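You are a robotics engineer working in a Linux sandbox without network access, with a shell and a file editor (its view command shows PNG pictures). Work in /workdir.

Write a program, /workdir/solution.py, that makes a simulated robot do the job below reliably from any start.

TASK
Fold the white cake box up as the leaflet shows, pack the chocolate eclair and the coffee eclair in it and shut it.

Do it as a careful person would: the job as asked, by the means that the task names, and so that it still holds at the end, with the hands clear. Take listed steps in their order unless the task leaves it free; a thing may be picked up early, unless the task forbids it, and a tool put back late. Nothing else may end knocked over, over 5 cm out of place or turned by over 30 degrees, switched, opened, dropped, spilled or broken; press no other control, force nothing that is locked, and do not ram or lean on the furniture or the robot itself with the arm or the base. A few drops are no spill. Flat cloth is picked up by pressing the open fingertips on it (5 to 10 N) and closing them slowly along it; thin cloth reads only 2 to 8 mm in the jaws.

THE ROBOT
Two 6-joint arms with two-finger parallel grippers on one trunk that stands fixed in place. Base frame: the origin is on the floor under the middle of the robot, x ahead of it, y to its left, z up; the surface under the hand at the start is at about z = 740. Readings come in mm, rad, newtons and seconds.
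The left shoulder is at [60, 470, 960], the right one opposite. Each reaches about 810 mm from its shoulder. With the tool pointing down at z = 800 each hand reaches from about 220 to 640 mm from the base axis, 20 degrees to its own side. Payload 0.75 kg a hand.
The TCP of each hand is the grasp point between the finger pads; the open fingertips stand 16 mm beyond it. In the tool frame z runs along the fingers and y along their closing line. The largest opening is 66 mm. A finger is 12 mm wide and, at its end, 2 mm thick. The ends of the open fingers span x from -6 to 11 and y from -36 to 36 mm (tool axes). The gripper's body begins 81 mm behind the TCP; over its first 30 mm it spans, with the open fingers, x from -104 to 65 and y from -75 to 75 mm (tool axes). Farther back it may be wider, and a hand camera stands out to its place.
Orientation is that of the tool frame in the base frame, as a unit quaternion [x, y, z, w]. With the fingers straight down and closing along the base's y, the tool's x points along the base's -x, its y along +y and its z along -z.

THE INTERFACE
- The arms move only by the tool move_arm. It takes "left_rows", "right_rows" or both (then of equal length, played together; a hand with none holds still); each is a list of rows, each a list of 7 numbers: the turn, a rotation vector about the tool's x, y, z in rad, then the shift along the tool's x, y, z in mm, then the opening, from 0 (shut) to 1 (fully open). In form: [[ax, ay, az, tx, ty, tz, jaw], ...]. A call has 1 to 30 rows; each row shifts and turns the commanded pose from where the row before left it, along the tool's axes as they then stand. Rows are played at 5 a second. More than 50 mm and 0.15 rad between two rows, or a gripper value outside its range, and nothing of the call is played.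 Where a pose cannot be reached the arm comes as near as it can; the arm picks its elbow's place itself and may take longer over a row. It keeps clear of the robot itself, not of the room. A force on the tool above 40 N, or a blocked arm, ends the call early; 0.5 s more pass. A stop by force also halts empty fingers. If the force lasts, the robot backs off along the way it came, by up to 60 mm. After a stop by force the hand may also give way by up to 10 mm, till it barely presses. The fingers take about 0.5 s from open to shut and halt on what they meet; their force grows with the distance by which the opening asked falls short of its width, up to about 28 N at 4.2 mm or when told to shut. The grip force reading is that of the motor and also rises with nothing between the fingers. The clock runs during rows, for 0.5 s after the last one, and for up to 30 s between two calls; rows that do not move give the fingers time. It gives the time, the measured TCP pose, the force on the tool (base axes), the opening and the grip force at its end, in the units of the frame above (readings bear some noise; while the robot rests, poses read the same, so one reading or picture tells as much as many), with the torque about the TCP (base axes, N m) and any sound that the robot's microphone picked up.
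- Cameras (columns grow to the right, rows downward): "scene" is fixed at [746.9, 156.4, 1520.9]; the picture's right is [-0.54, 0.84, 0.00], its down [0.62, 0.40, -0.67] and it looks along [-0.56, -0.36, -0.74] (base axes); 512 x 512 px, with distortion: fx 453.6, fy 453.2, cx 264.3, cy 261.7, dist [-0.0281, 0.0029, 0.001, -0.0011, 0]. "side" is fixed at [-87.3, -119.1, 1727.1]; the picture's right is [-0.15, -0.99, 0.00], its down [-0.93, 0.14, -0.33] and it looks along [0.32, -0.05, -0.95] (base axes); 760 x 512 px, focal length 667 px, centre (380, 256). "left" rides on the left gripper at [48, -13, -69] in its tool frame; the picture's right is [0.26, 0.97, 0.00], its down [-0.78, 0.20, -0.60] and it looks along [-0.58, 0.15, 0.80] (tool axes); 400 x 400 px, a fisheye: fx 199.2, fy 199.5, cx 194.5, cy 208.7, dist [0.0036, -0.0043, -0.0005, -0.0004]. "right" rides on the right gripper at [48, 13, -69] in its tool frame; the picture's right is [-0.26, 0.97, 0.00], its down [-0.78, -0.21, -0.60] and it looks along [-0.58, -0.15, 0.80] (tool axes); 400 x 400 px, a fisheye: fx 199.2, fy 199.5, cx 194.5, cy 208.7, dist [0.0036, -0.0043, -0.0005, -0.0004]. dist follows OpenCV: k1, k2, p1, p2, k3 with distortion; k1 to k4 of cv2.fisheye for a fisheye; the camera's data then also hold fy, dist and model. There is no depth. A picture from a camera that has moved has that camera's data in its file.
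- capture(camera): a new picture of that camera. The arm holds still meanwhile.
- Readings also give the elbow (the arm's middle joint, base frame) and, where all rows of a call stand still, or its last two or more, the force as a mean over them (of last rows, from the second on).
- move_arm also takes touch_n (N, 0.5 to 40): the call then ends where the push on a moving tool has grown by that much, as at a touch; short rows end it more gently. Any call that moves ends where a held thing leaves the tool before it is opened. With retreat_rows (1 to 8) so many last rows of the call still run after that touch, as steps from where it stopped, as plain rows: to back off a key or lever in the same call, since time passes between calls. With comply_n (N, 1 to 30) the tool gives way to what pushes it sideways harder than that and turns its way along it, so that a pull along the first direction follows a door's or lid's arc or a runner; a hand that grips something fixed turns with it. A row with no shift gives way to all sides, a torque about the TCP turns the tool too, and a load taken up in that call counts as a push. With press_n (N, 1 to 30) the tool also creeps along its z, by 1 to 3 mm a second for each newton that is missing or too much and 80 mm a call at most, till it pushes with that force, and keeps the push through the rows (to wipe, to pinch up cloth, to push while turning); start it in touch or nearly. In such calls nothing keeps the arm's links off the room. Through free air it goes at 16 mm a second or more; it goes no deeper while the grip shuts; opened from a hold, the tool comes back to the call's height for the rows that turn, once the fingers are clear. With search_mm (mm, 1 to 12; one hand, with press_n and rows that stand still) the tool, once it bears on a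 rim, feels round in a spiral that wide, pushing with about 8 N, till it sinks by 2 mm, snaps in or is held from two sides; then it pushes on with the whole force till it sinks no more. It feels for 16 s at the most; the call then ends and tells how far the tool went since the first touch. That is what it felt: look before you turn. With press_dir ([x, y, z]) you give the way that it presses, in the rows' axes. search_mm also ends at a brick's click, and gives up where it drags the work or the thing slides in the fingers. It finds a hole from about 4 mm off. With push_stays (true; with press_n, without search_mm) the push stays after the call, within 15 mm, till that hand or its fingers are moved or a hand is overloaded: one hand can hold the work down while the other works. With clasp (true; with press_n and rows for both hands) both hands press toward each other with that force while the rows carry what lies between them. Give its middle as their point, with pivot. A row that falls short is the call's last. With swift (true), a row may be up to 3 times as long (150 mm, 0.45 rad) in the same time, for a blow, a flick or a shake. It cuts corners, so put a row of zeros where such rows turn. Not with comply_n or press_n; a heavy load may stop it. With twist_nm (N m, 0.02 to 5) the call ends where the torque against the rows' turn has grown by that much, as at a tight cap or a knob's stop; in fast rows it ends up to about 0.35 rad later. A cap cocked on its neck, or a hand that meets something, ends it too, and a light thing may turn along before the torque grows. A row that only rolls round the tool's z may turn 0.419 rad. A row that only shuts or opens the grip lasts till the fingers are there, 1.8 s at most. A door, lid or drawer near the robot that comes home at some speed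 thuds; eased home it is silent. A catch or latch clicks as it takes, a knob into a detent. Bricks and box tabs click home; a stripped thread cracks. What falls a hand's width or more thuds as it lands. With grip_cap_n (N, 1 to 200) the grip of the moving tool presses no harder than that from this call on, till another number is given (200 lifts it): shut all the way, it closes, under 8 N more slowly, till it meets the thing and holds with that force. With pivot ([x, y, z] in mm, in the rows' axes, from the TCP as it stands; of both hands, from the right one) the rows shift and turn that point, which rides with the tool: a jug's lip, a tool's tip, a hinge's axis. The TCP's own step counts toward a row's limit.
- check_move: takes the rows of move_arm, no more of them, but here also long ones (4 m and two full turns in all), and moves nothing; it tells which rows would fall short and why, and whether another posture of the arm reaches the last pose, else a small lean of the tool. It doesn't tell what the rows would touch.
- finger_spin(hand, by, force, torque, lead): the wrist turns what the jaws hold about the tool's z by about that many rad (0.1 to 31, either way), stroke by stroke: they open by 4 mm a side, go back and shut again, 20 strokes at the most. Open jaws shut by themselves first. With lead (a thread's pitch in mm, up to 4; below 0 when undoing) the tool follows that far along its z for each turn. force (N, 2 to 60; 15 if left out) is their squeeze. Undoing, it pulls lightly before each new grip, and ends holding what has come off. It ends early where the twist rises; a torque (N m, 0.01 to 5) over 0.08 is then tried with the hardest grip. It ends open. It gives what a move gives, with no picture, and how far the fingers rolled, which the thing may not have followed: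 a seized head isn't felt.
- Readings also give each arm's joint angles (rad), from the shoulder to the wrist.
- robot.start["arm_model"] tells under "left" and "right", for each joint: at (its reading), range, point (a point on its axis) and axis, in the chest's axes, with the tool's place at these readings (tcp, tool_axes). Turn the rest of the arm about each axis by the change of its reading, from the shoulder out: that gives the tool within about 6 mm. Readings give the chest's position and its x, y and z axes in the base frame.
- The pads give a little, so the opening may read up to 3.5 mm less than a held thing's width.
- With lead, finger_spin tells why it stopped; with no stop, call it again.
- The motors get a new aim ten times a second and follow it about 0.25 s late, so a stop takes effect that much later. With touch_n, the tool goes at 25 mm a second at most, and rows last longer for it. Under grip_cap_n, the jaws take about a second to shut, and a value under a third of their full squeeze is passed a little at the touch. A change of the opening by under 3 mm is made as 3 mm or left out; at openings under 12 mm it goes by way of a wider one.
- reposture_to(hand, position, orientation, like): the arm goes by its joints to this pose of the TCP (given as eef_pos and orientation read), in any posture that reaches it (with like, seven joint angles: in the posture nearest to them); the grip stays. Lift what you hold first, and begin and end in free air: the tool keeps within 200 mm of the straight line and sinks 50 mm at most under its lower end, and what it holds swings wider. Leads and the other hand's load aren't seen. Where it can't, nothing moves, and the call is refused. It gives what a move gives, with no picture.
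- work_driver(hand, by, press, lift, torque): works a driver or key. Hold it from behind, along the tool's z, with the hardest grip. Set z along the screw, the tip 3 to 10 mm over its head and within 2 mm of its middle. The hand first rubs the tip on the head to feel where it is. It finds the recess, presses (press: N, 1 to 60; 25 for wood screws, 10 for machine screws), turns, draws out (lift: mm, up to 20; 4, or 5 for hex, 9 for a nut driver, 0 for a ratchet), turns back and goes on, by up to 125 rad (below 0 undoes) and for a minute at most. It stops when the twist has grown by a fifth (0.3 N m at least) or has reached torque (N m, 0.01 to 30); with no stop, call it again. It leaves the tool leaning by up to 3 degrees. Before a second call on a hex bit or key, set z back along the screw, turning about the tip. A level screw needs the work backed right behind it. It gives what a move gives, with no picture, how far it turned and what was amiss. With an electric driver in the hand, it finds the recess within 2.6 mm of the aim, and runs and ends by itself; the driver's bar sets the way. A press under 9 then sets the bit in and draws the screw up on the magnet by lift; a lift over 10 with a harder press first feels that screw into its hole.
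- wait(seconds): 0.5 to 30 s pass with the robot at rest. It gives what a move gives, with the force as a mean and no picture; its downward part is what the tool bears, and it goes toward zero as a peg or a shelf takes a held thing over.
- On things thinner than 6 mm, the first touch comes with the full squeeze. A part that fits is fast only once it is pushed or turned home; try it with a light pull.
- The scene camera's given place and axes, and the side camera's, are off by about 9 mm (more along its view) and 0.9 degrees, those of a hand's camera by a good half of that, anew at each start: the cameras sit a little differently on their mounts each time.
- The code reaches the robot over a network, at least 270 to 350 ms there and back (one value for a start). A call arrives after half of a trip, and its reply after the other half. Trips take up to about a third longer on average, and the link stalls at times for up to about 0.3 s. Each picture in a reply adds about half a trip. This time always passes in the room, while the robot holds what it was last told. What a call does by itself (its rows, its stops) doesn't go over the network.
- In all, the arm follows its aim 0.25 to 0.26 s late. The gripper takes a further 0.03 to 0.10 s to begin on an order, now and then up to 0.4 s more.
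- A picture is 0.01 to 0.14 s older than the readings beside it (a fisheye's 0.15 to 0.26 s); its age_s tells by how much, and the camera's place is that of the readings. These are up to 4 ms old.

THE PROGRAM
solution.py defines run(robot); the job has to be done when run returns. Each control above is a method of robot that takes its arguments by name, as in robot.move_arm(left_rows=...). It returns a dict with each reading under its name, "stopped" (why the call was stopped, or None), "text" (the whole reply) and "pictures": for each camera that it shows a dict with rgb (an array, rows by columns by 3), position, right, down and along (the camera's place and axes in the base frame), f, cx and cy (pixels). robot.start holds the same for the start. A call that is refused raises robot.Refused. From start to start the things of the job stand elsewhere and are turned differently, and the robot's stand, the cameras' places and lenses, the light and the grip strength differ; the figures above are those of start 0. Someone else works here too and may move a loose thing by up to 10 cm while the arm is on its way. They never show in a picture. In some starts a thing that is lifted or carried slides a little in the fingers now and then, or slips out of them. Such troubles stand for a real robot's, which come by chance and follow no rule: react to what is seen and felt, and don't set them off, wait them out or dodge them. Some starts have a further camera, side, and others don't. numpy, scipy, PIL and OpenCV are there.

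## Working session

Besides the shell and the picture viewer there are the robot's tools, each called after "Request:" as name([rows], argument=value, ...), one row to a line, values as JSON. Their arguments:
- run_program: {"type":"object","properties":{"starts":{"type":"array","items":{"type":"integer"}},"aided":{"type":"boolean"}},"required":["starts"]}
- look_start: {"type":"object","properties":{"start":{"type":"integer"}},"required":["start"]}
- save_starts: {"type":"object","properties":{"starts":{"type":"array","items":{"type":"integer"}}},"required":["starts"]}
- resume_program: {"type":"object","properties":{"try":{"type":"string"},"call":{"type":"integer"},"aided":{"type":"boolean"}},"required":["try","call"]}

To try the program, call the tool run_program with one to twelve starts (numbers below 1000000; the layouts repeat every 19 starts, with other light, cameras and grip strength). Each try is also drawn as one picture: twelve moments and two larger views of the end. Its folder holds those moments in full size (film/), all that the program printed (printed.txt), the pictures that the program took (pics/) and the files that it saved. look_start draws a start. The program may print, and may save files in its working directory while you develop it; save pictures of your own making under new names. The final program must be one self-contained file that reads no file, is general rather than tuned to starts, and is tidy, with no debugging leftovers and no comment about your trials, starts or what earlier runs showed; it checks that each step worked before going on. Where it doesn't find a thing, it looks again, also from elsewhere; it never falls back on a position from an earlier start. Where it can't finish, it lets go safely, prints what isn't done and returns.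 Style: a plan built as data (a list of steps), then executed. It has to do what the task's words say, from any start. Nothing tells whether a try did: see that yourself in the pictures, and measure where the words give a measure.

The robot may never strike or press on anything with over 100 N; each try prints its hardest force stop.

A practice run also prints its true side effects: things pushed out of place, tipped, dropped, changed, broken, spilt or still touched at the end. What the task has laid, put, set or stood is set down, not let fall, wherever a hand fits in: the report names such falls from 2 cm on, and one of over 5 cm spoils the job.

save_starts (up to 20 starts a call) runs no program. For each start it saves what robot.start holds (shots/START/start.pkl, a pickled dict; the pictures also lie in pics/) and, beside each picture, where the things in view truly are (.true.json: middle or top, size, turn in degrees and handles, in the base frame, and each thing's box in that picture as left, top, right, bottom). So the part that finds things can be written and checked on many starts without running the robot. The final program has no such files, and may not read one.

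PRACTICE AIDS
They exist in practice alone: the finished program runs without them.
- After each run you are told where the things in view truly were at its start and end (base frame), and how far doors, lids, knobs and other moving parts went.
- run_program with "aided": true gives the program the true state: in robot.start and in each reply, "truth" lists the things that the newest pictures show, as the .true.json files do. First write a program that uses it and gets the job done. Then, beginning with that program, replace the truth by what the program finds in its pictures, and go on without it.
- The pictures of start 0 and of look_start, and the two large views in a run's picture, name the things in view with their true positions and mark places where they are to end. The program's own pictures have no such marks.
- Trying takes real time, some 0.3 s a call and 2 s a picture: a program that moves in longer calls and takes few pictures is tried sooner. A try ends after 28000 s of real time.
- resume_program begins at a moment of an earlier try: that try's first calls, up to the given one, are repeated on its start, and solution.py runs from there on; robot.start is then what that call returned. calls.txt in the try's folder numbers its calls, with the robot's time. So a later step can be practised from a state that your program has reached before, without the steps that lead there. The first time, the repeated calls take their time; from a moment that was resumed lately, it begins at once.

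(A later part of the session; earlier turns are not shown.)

View /workdir/v/m.png

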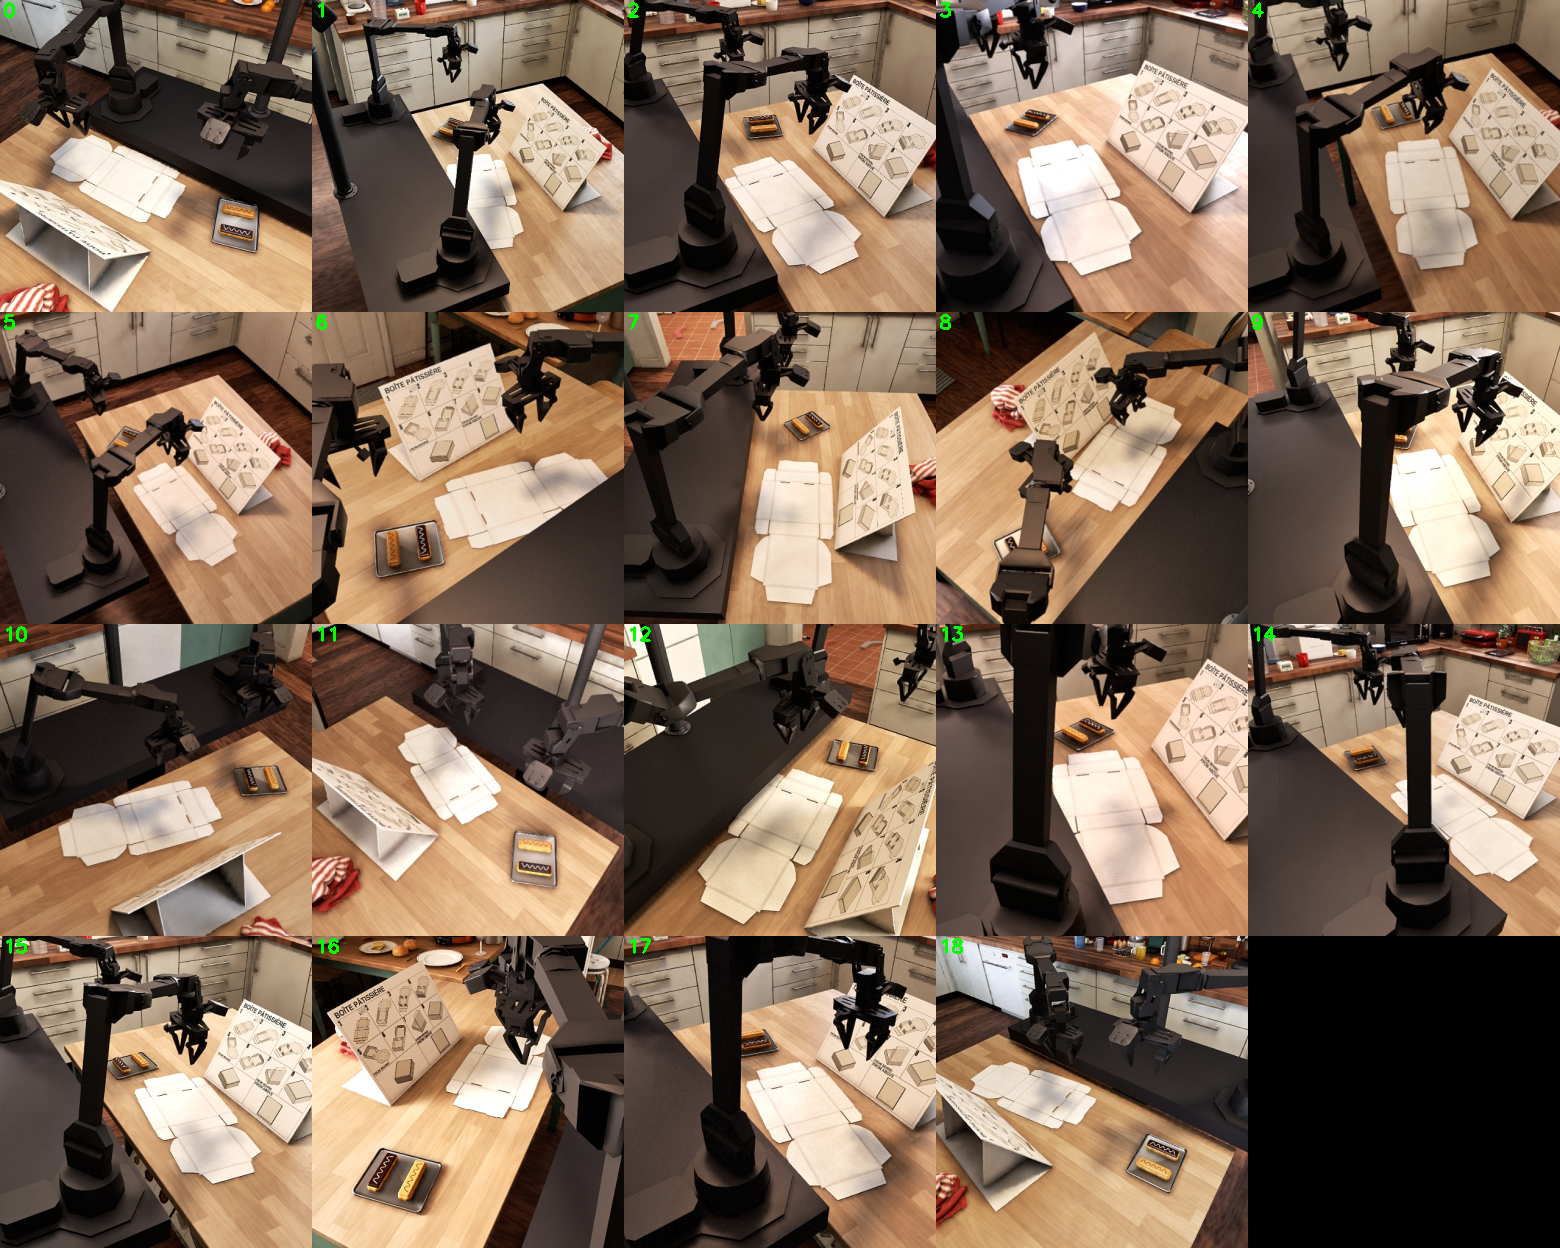

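```bash
cd /workdir; ls; ls dev; wc -l dev/*.py
```

```text
dev
pics
runs
shots
solution.py
start0
v
arm0.py
cal0.py
calib.py
cam.py
dbg.py
e1.py
e10.py
e11.py
e2.py
e3.py
e4.py
e5.py
e6.py
e7.py
e8.py
e9.py
fing.py
fit0.py
h.py
h2.py
kin.py
kp.py
maps.py
mk.py
model.py
mont.py
prep.py
rig.py
tilt.py
tr.py
trk.py
trk2.py
trk3.py
util.py
   84 dev/arm0.py
   26 dev/cal0.py
  198 dev/calib.py
   39 dev/cam.py
   56 dev/dbg.py
   18 dev/e1.py
    7 dev/e10.py
    2 dev/e11.py
   35 dev/e2.py
   23 dev/e3.py
   20 dev/e4.py
    2 dev/e5.py
   17 dev/e6.py
    5 dev/e7.py
    6 dev/e8.py
   14 dev/e9.py
   47 dev/fing.py
   47 dev/fit0.py
   90 dev/h.py
   92 dev/h2.py
   85 dev/kin.py
    9 dev/kp.py
   13 dev/maps.py
   11 dev/mk.py
   50 dev/model.py
   19 dev/mont.py
   34 dev/prep.py
  151 dev/rig.py
    8 dev/tilt.py
   10 dev/tr.py
   25 dev/trk.py
   22 dev/trk2.py
   15 dev/trk3.py
   29 dev/util.py
 1309 total
```

```bash
cd /workdir/dev; cat kin.py cam.py model.py rig.py
```

```text
import numpy as np
import cv2
from scipy.spatial.transform import Rotation, Slerp

TABLE = 740.0
SHOULDER = {"left": np.array([60.0, 470.0, 960.0]), "right": np.array([60.0, -470.0, 960.0])}
MIRROR = {"left": np.array([-1, 1, 1, -1, 1, -1.0]), "right": np.ones(6)}
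Q_LOW = np.array([-3.054, -1.815, 0.035, -3.054, -1.833, -3.054])
Q_HIGH = np.array([3.054, 1.222, 3.107, 3.054, 2.199, 3.054])
X, Y, Z = np.eye(3)


def rot(vector):
    return cv2.Rodrigues(np.asarray(vector, float))[0]


def rotvec(matrix):
    return Rotation.from_matrix(matrix).as_rotvec()


def pose(R=np.eye(3), p=(0, 0, 0)):
    T = np.eye(4)
    T[:3, :3], T[:3, 3] = R, p
    return T


def inv(T):
    return pose(T[:3, :3].T, -T[:3, :3].T @ T[:3, 3])


def apply(T, points):
    return np.asarray(points, float) @ T[:3, :3].T + T[:3, 3]


def unit(v):
    v = np.asarray(v, float)
    return v / np.linalg.norm(v)


FLANGE = rot(Y * np.pi / 2)


def chain(hand, q):
    """Tool pose, and the points and axes of the six joints."""
    q = np.asarray(q) * MIRROR[hand]
    R1 = rot(Z * q[0])
    R2 = R1 @ rot(Y * q[1])
    R3 = R2 @ rot(Y * (q[2] - np.pi / 2))
    R4 = R3 @ rot(X * q[3])
    R5 = R4 @ rot(Y * q[4])
    R6 = R5 @ rot(X * q[5])
    shoulder = SHOULDER[hand]
    elbow = shoulder + R2 @ [60, 0, 300]
    wrist = elbow + R3 @ [300, 0, 0]
    points = np.array([shoulder, shoulder, elbow, wrist, wrist, wrist])
    axes = np.array([Z, R1[:, 1], R1[:, 1], R3[:, 0], R4[:, 1], R5[:, 0]]) * MIRROR[hand][:, None]
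    return pose(R6 @ FLANGE, wrist + R5 @ [199.7, 0, 0]), points, axes


def forward(hand, q):
    return chain(hand, q)[0]


def jacobian(hand, q):
    T, points, axes = chain(hand, q)
    return np.vstack([np.cross(axes, T[:3, 3] - points).T, axes.T])


def inverse(hand, T):
    """Elbow-up joint angles for a tool pose, or None where it is out of reach."""
    w = T[:3, 3] - 199.7 * T[:3, 2] - SHOULDER[hand]
    yaw = np.arctan2(w[1], w[0])
    r = np.hypot(w[0], w[1])
    d = np.hypot(r, w[2])
    upper, bend = np.hypot(60, 300), np.arctan2(60, 300)
    if d > upper + 299.5:
        return None
    lift = np.arccos((upper ** 2 + d ** 2 - 300 ** 2) / (2 * upper * d))
    knee = np.arccos((upper ** 2 + 300 ** 2 - d ** 2) / (2 * upper * 300))
    q2 = np.pi / 2 - np.arctan2(w[2], r) - lift - bend
    q3 = np.pi - knee + bend
    M = (rot(Z * yaw) @ rot(Y * (q2 + q3 - np.pi / 2))).T @ T[:3, :3] @ FLANGE.T
    q = np.array([yaw, q2, q3, np.arctan2(M[1, 0], -M[2, 0]), np.arccos(np.clip(M[0, 0], -1, 1)),
                  np.arctan2(M[0, 1], M[0, 2])]) * MIRROR[hand]
    return q if np.all(q > Q_LOW) and np.all(q < Q_HIGH) else None


def camera_pose(picture):
    R = np.array([picture["right"], picture["down"], picture["along"]], float).T
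    u, _, vt = np.linalg.svd(R)
    return pose(u @ vt, picture["position"])


def project(picture, points):
    """Pixels of points given in the camera's own frame."""
    x, y, z = np.moveaxis(np.asarray(points, float), -1, 0)
    k = picture.get("dist", np.zeros(5))
    if picture.get("model") == "fisheye":
        r = np.maximum(np.hypot(x, y), 1e-9)
        t = np.arctan2(r, z)
        t2 = np.minimum(t, 1.5) ** 2
        s = t * (1 + t2 * (k[0] + t2 * (k[1] + t2 * (k[2] + t2 * k[3])))) / r
        a, b = x * s, y * s
    else:
        z = np.maximum(z, 1e-3)
        x, y = np.clip(x / z, -1.5, 1.5), np.clip(y / z, -1.5, 1.5)
        r2 = x * x + y * y
        s = 1 + r2 * (k[0] + r2 * (k[1] + r2 * k[4]))
        a = x * s + 2 * k[2] * x * y + k[3] * (r2 + 2 * x * x)
        b = y * s + k[2] * (r2 + 2 * y * y) + 2 * k[3] * x * y
    return np.stack([picture["cx"] + picture["f"] * a, picture["cy"] + picture.get("fy", picture["f"]) * b], -1)


def rays(picture, pixels):
    """Unit rays in the camera's own frame."""
    pixels = np.asarray(pixels, float).reshape(-1, 1, 2)
    K = np.array([[picture["f"], 0, picture["cx"]], [0, picture.get("fy", picture["f"]), picture["cy"]], [0, 0, 1]])
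    k = np.asarray(picture.get("dist", np.zeros(5)), float)
    if picture.get("model") == "fisheye":
        flat = cv2.fisheye.undistortPoints(pixels, K, k)
    else:
        flat = cv2.undistortPoints(pixels, K, k)
    d = np.column_stack([flat.reshape(-1, 2), np.ones(len(flat))])
    return d / np.linalg.norm(d, axis=1, keepdims=True)


# The blank, flat, in the box frame: u across (away from the robot), v toward the front wall.
BOARD = 3.0
HALF_PANELS = {
    # name: (parent, hinge point, hinge axis, outline of the half at u > 0)
    "base": (None, None, None, [(0, 86.6), (81.5, 86.6), (81.5, -86.6), (0, -86.6)]),
    "front": ("base", (0, 86.6), X, [(0, 135.6), (81.5, 135.6), (81.5, 86.6), (0, 86.6)]),
    "top": ("front", (0, 135.6), X, [(0, 142.3), (79, 142.3), (79, 135.6), (0, 135.6)]),
    "inner": ("top", (0, 142.3), X, [(0, 188.5), (27, 188.5), (29, 192), (61, 192), (63, 188.5),
                                     (76.3, 188.5), (79, 142.3), (0, 142.3)]),
    "back": ("base", (0, -86.6), -X, [(0, -86.6), (81.5, -86.6), (81.5, -135.5), (0, -135.5)]),
    "lid": ("back", (0, -135.5), -X, [(0, -135.5), (77.2, -135.5), (77.2, -299.1), (0, -299.1)]),
    "flap": ("lid", (0, -299.1), -X, [(0, -299.1), (72, -299.1), (60, -339), (0, -339)]),
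}
PAIRED_PANELS = {
    "side": ("base", (81.5, 0), -Y, [(81.5, 83.3), (130.5, 83.3), (130.5, -83.3), (81.5, -83.3)]),
    "front ear": ("side", (0, 83.3), X, [(84.5, 83.3), (84.5, 142), (118, 142), (129, 122), (129, 83.3)]),
    "back ear": ("side", (0, -83.3), -X, [(84.5, -83.3), (129, -83.3), (129, -119), (118, -139.5),
                                          (84.5, -139.5)]),
    "wing": ("lid", (77.2, 0), -Y, [(77.2, -142), (87, -146), (97, -156), (108, -171), (117, -187),
                                    (117, -277), (77.2, -292)]),
}
SIDES = {"far": 1, "near": -1}


def build_panels():
    panels = {}
    for name, (parent, point, axis, half) in HALF_PANELS.items():
        panels[name] = (parent, point, axis, np.array(half[1:-1] + [(-u, v) for u, v in half[-2:0:-1]], float))
    for side, sign in SIDES.items():
        for name, (parent, point, axis, outline) in PAIRED_PANELS.items():
            panels[f"{side} {name}"] = (f"{side} side" if parent == "side" else parent, (point[0] * sign, point[1]),
                                        axis * [1, sign, 1], np.array(outline[::sign], float) * [sign, 1])
    return panels


PANELS = build_panels()


def panel_poses(angles):
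    """For each panel, where its flat points get to (box frame) at these crease angles in degrees."""
    poses = {}
    for name, (parent, point, axis, _) in PANELS.items():
        if parent is None:
            poses[name] = np.eye(4)
        else:
            R, c = rot(axis * np.radians(angles.get(name, 0.0))), np.array([*point, BOARD / 2])
            poses[name] = poses[parent] @ pose(R, c - R @ c)
    return poses


HANDS = ("left", "right")
SPAN = 66.0
DOWN = np.diag([-1.0, 1.0, -1.0])
SOFTNESS = np.radians([0.45, 0.22, 0.2, 0.25, 0.25, 1.0])


class GiveUp(Exception):
    pass


def down(yaw=0.0, lean=(0.0, 0.0)):
    """Fingers down, turned by yaw about the vertical, then swung by so many degrees to point toward lean."""
    return rot(np.cross(np.radians([lean[0], lean[1], 0.0]), Z)) @ rot(Z * np.radians(yaw)) @ DOWN


def between(A, B, t):
    return pose(A[:3, :3] @ rot(rotvec(A[:3, :3].T @ B[:3, :3]) * t), A[:3, 3] + (B[:3, 3] - A[:3, 3]) * t)


def apart(A, B):
    return np.linalg.norm(B[:3, 3] - A[:3, 3]), np.linalg.norm(rotvec(A[:3, :3].T @ B[:3, :3]))


def shifted(T, by):
    return pose(T[:3, :3], T[:3, 3] + by)


class Arm:
    """One arm: its calibration, and the commands that bring the true fingertips to a pose."""

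    def __init__(self, name):
        self.name = name
        self.offsets, self.mount = np.zeros(6), MOUNT[name]
        self.q = self.command = self.aim = None
        self.gap = self.width = SPAN
        self.way, self.trim = np.zeros(6), np.zeros(6)
        self.push, self.load = np.zeros(3), np.zeros(3)

    def tip(self):
        return forward(self.name, self.q + self.offsets) @ TIP

    def camera(self):
        return forward(self.name, self.q + self.offsets) @ self.mount

    def joints_for(self, T):
        q = inverse(self.name, T @ inv(TIP))
        return None if q is None else q - self.offsets

    def slack(self, q):
        """By how much each joint sags under the arm's weight, and by how much friction holds it back."""
        T, points, axes = chain(self.name, q)
        hand = T[:3, 3] - 100 * T[:3, 2]
        lever = lambda p, j: axes[j] @ np.cross(Z, p - points[j]) / 1000
        shoulder = 0.6 * lever(points[2], 1) + 0.8 * lever(points[3], 1) + lever(hand, 1)
        elbow = 0.8 * lever(points[3], 2) + lever(hand, 2)
        sag = [0, -1.32 * shoulder, -0.4 * elbow, -6 * lever(hand, 3), -3 * lever(hand, 4), 0]
        return np.radians(sag), np.radians([0.1, 0.08 + 0.68 * shoulder, 0.3, 0.1, 0.11, 0.1])

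    def row(self, T, gap):
        q, before = self.joints_for(T), self.joints_for(self.aim)
        if q is None:
            raise GiveUp(f"the {self.name} hand cannot reach {T[:3, 3].round()}")
        if before is not None:
            self.way = np.clip(self.way + (q - before) / np.radians(0.12), -1, 1)
        sag, friction = self.slack(q)
        self.load = self.load + np.clip(self.push - self.load, -7, 7)
        give = SOFTNESS * (jacobian(self.name, q)[:3].T @ self.load) / 1000
        command = forward(self.name, q + sag + friction * self.way + give + self.trim)
        step = untwist(inv(self.command) @ command)
        self.command, self.aim, self.gap = command, T, gap
        return [float(x) for x in (*step, np.clip(gap / SPAN, 0, 1))]

    def course(self, stops, step, turn):
        """Evenly spaced poses and openings through the stops, each a pose or a pose with an opening."""
        A, gap, out = self.aim, self.gap, []
        for stop in stops:
            B, to = stop if isinstance(stop, tuple) else (stop, gap)
            distance, angle = apart(A, B)
            count = int(np.ceil(max(distance / step, angle / turn, abs(to - gap) / 22, 1) - 1e-6))
            out += [(between(A, B, k / count), gap + (to - gap) * k / count) for k in range(1, count + 1)]
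            A, gap = B, to
        return out


class Rig:
    """The robot, moved by the poses of its fingertips."""

    def __init__(self, robot):
        self.robot = robot
        self.arms = {name: Arm(name) for name in HANDS}
        self.reading = {}
        self.note(robot.start)

    def note(self, reply):
        self.reading = {**self.reading, **reply}
        for name, arm in self.arms.items():
            if f"{name}_joint angles" in reply:
                arm.q = np.delete(np.array(reply[f"{name}_joint angles"], float), 2)
                arm.width = reply[f"{name}_grip_width"]
        return reply

    def call(self, control, **arguments):
        return self.note(getattr(self.robot, control)(**arguments))

    def look(self, camera):
        return self.call("capture", camera=camera)["pictures"][camera]

    def anchor(self, hand, rise=0.0):
        """Gives the arm an absolute command near where it is, so that the commanded pose is known."""
        arm = self.arms[hand]
        T = shifted(forward(hand, arm.q + arm.slack(arm.q)[0]), Z * rise)
        self.call("reposture_to", hand=hand, position=T[:3, 3].tolist(),
                  orientation=Rotation.from_matrix(T[:3, :3]).as_quat().tolist())
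        arm.command, arm.aim, arm.way, arm.trim = T, arm.tip(), np.zeros(6), np.zeros(6)

    def play(self, courses, rest=1, **options):
        """Plays lists of (pose, opening), one row each, for one hand or both. False if it was stopped."""
        count = max(len(c) for c in courses.values()) + rest
        for first in range(0, count, 30):
            rows = {f"{hand}_rows": [self.arms[hand].row(*c[min(k, len(c) - 1)])
                                     for k in range(first, min(count, first + 30))] for hand, c in courses.items()}
            reply = self.call("move_arm", **rows, **options)
            if reply["stopped"]:
                print("stopped:", reply["stopped"][:90])
                for hand, arm in self.arms.items():
                    arm.command, arm.aim = forward(hand, arm.q + arm.slack(arm.q)[0]), arm.tip()
                    arm.way, arm.trim, arm.load = np.zeros(6), np.zeros(6), np.zeros(3)
                return False
        return True

    def go(self, hand, *stops, step=28.0, turn=0.09, rest=1, **options):
        return self.play({hand: self.arms[hand].course(stops, step, turn)}, rest, **options)

    def go_both(self, left, right, step=28.0, turn=0.09, rest=1, **options):
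        return self.play({"left": self.arms["left"].course(left, step, turn),
                          "right": self.arms["right"].course(right, step, turn)}, rest, **options)

    def error(self, hand):
        arm = self.arms[hand]
        return arm.tip()[:3, 3] - arm.aim[:3, 3]

    def settle(self, hand, tolerance=1.5, tries=2):
        """In free air: trims the command till the fingertips are where they were sent."""
        arm = self.arms[hand]
        for _ in range(tries):
            if np.linalg.norm(self.error(hand)) < tolerance:
                break
            arm.trim = np.clip(arm.trim + 0.8 * (arm.joints_for(arm.aim) - arm.q), -0.02, 0.02)
            self.go(hand, arm.aim)
```

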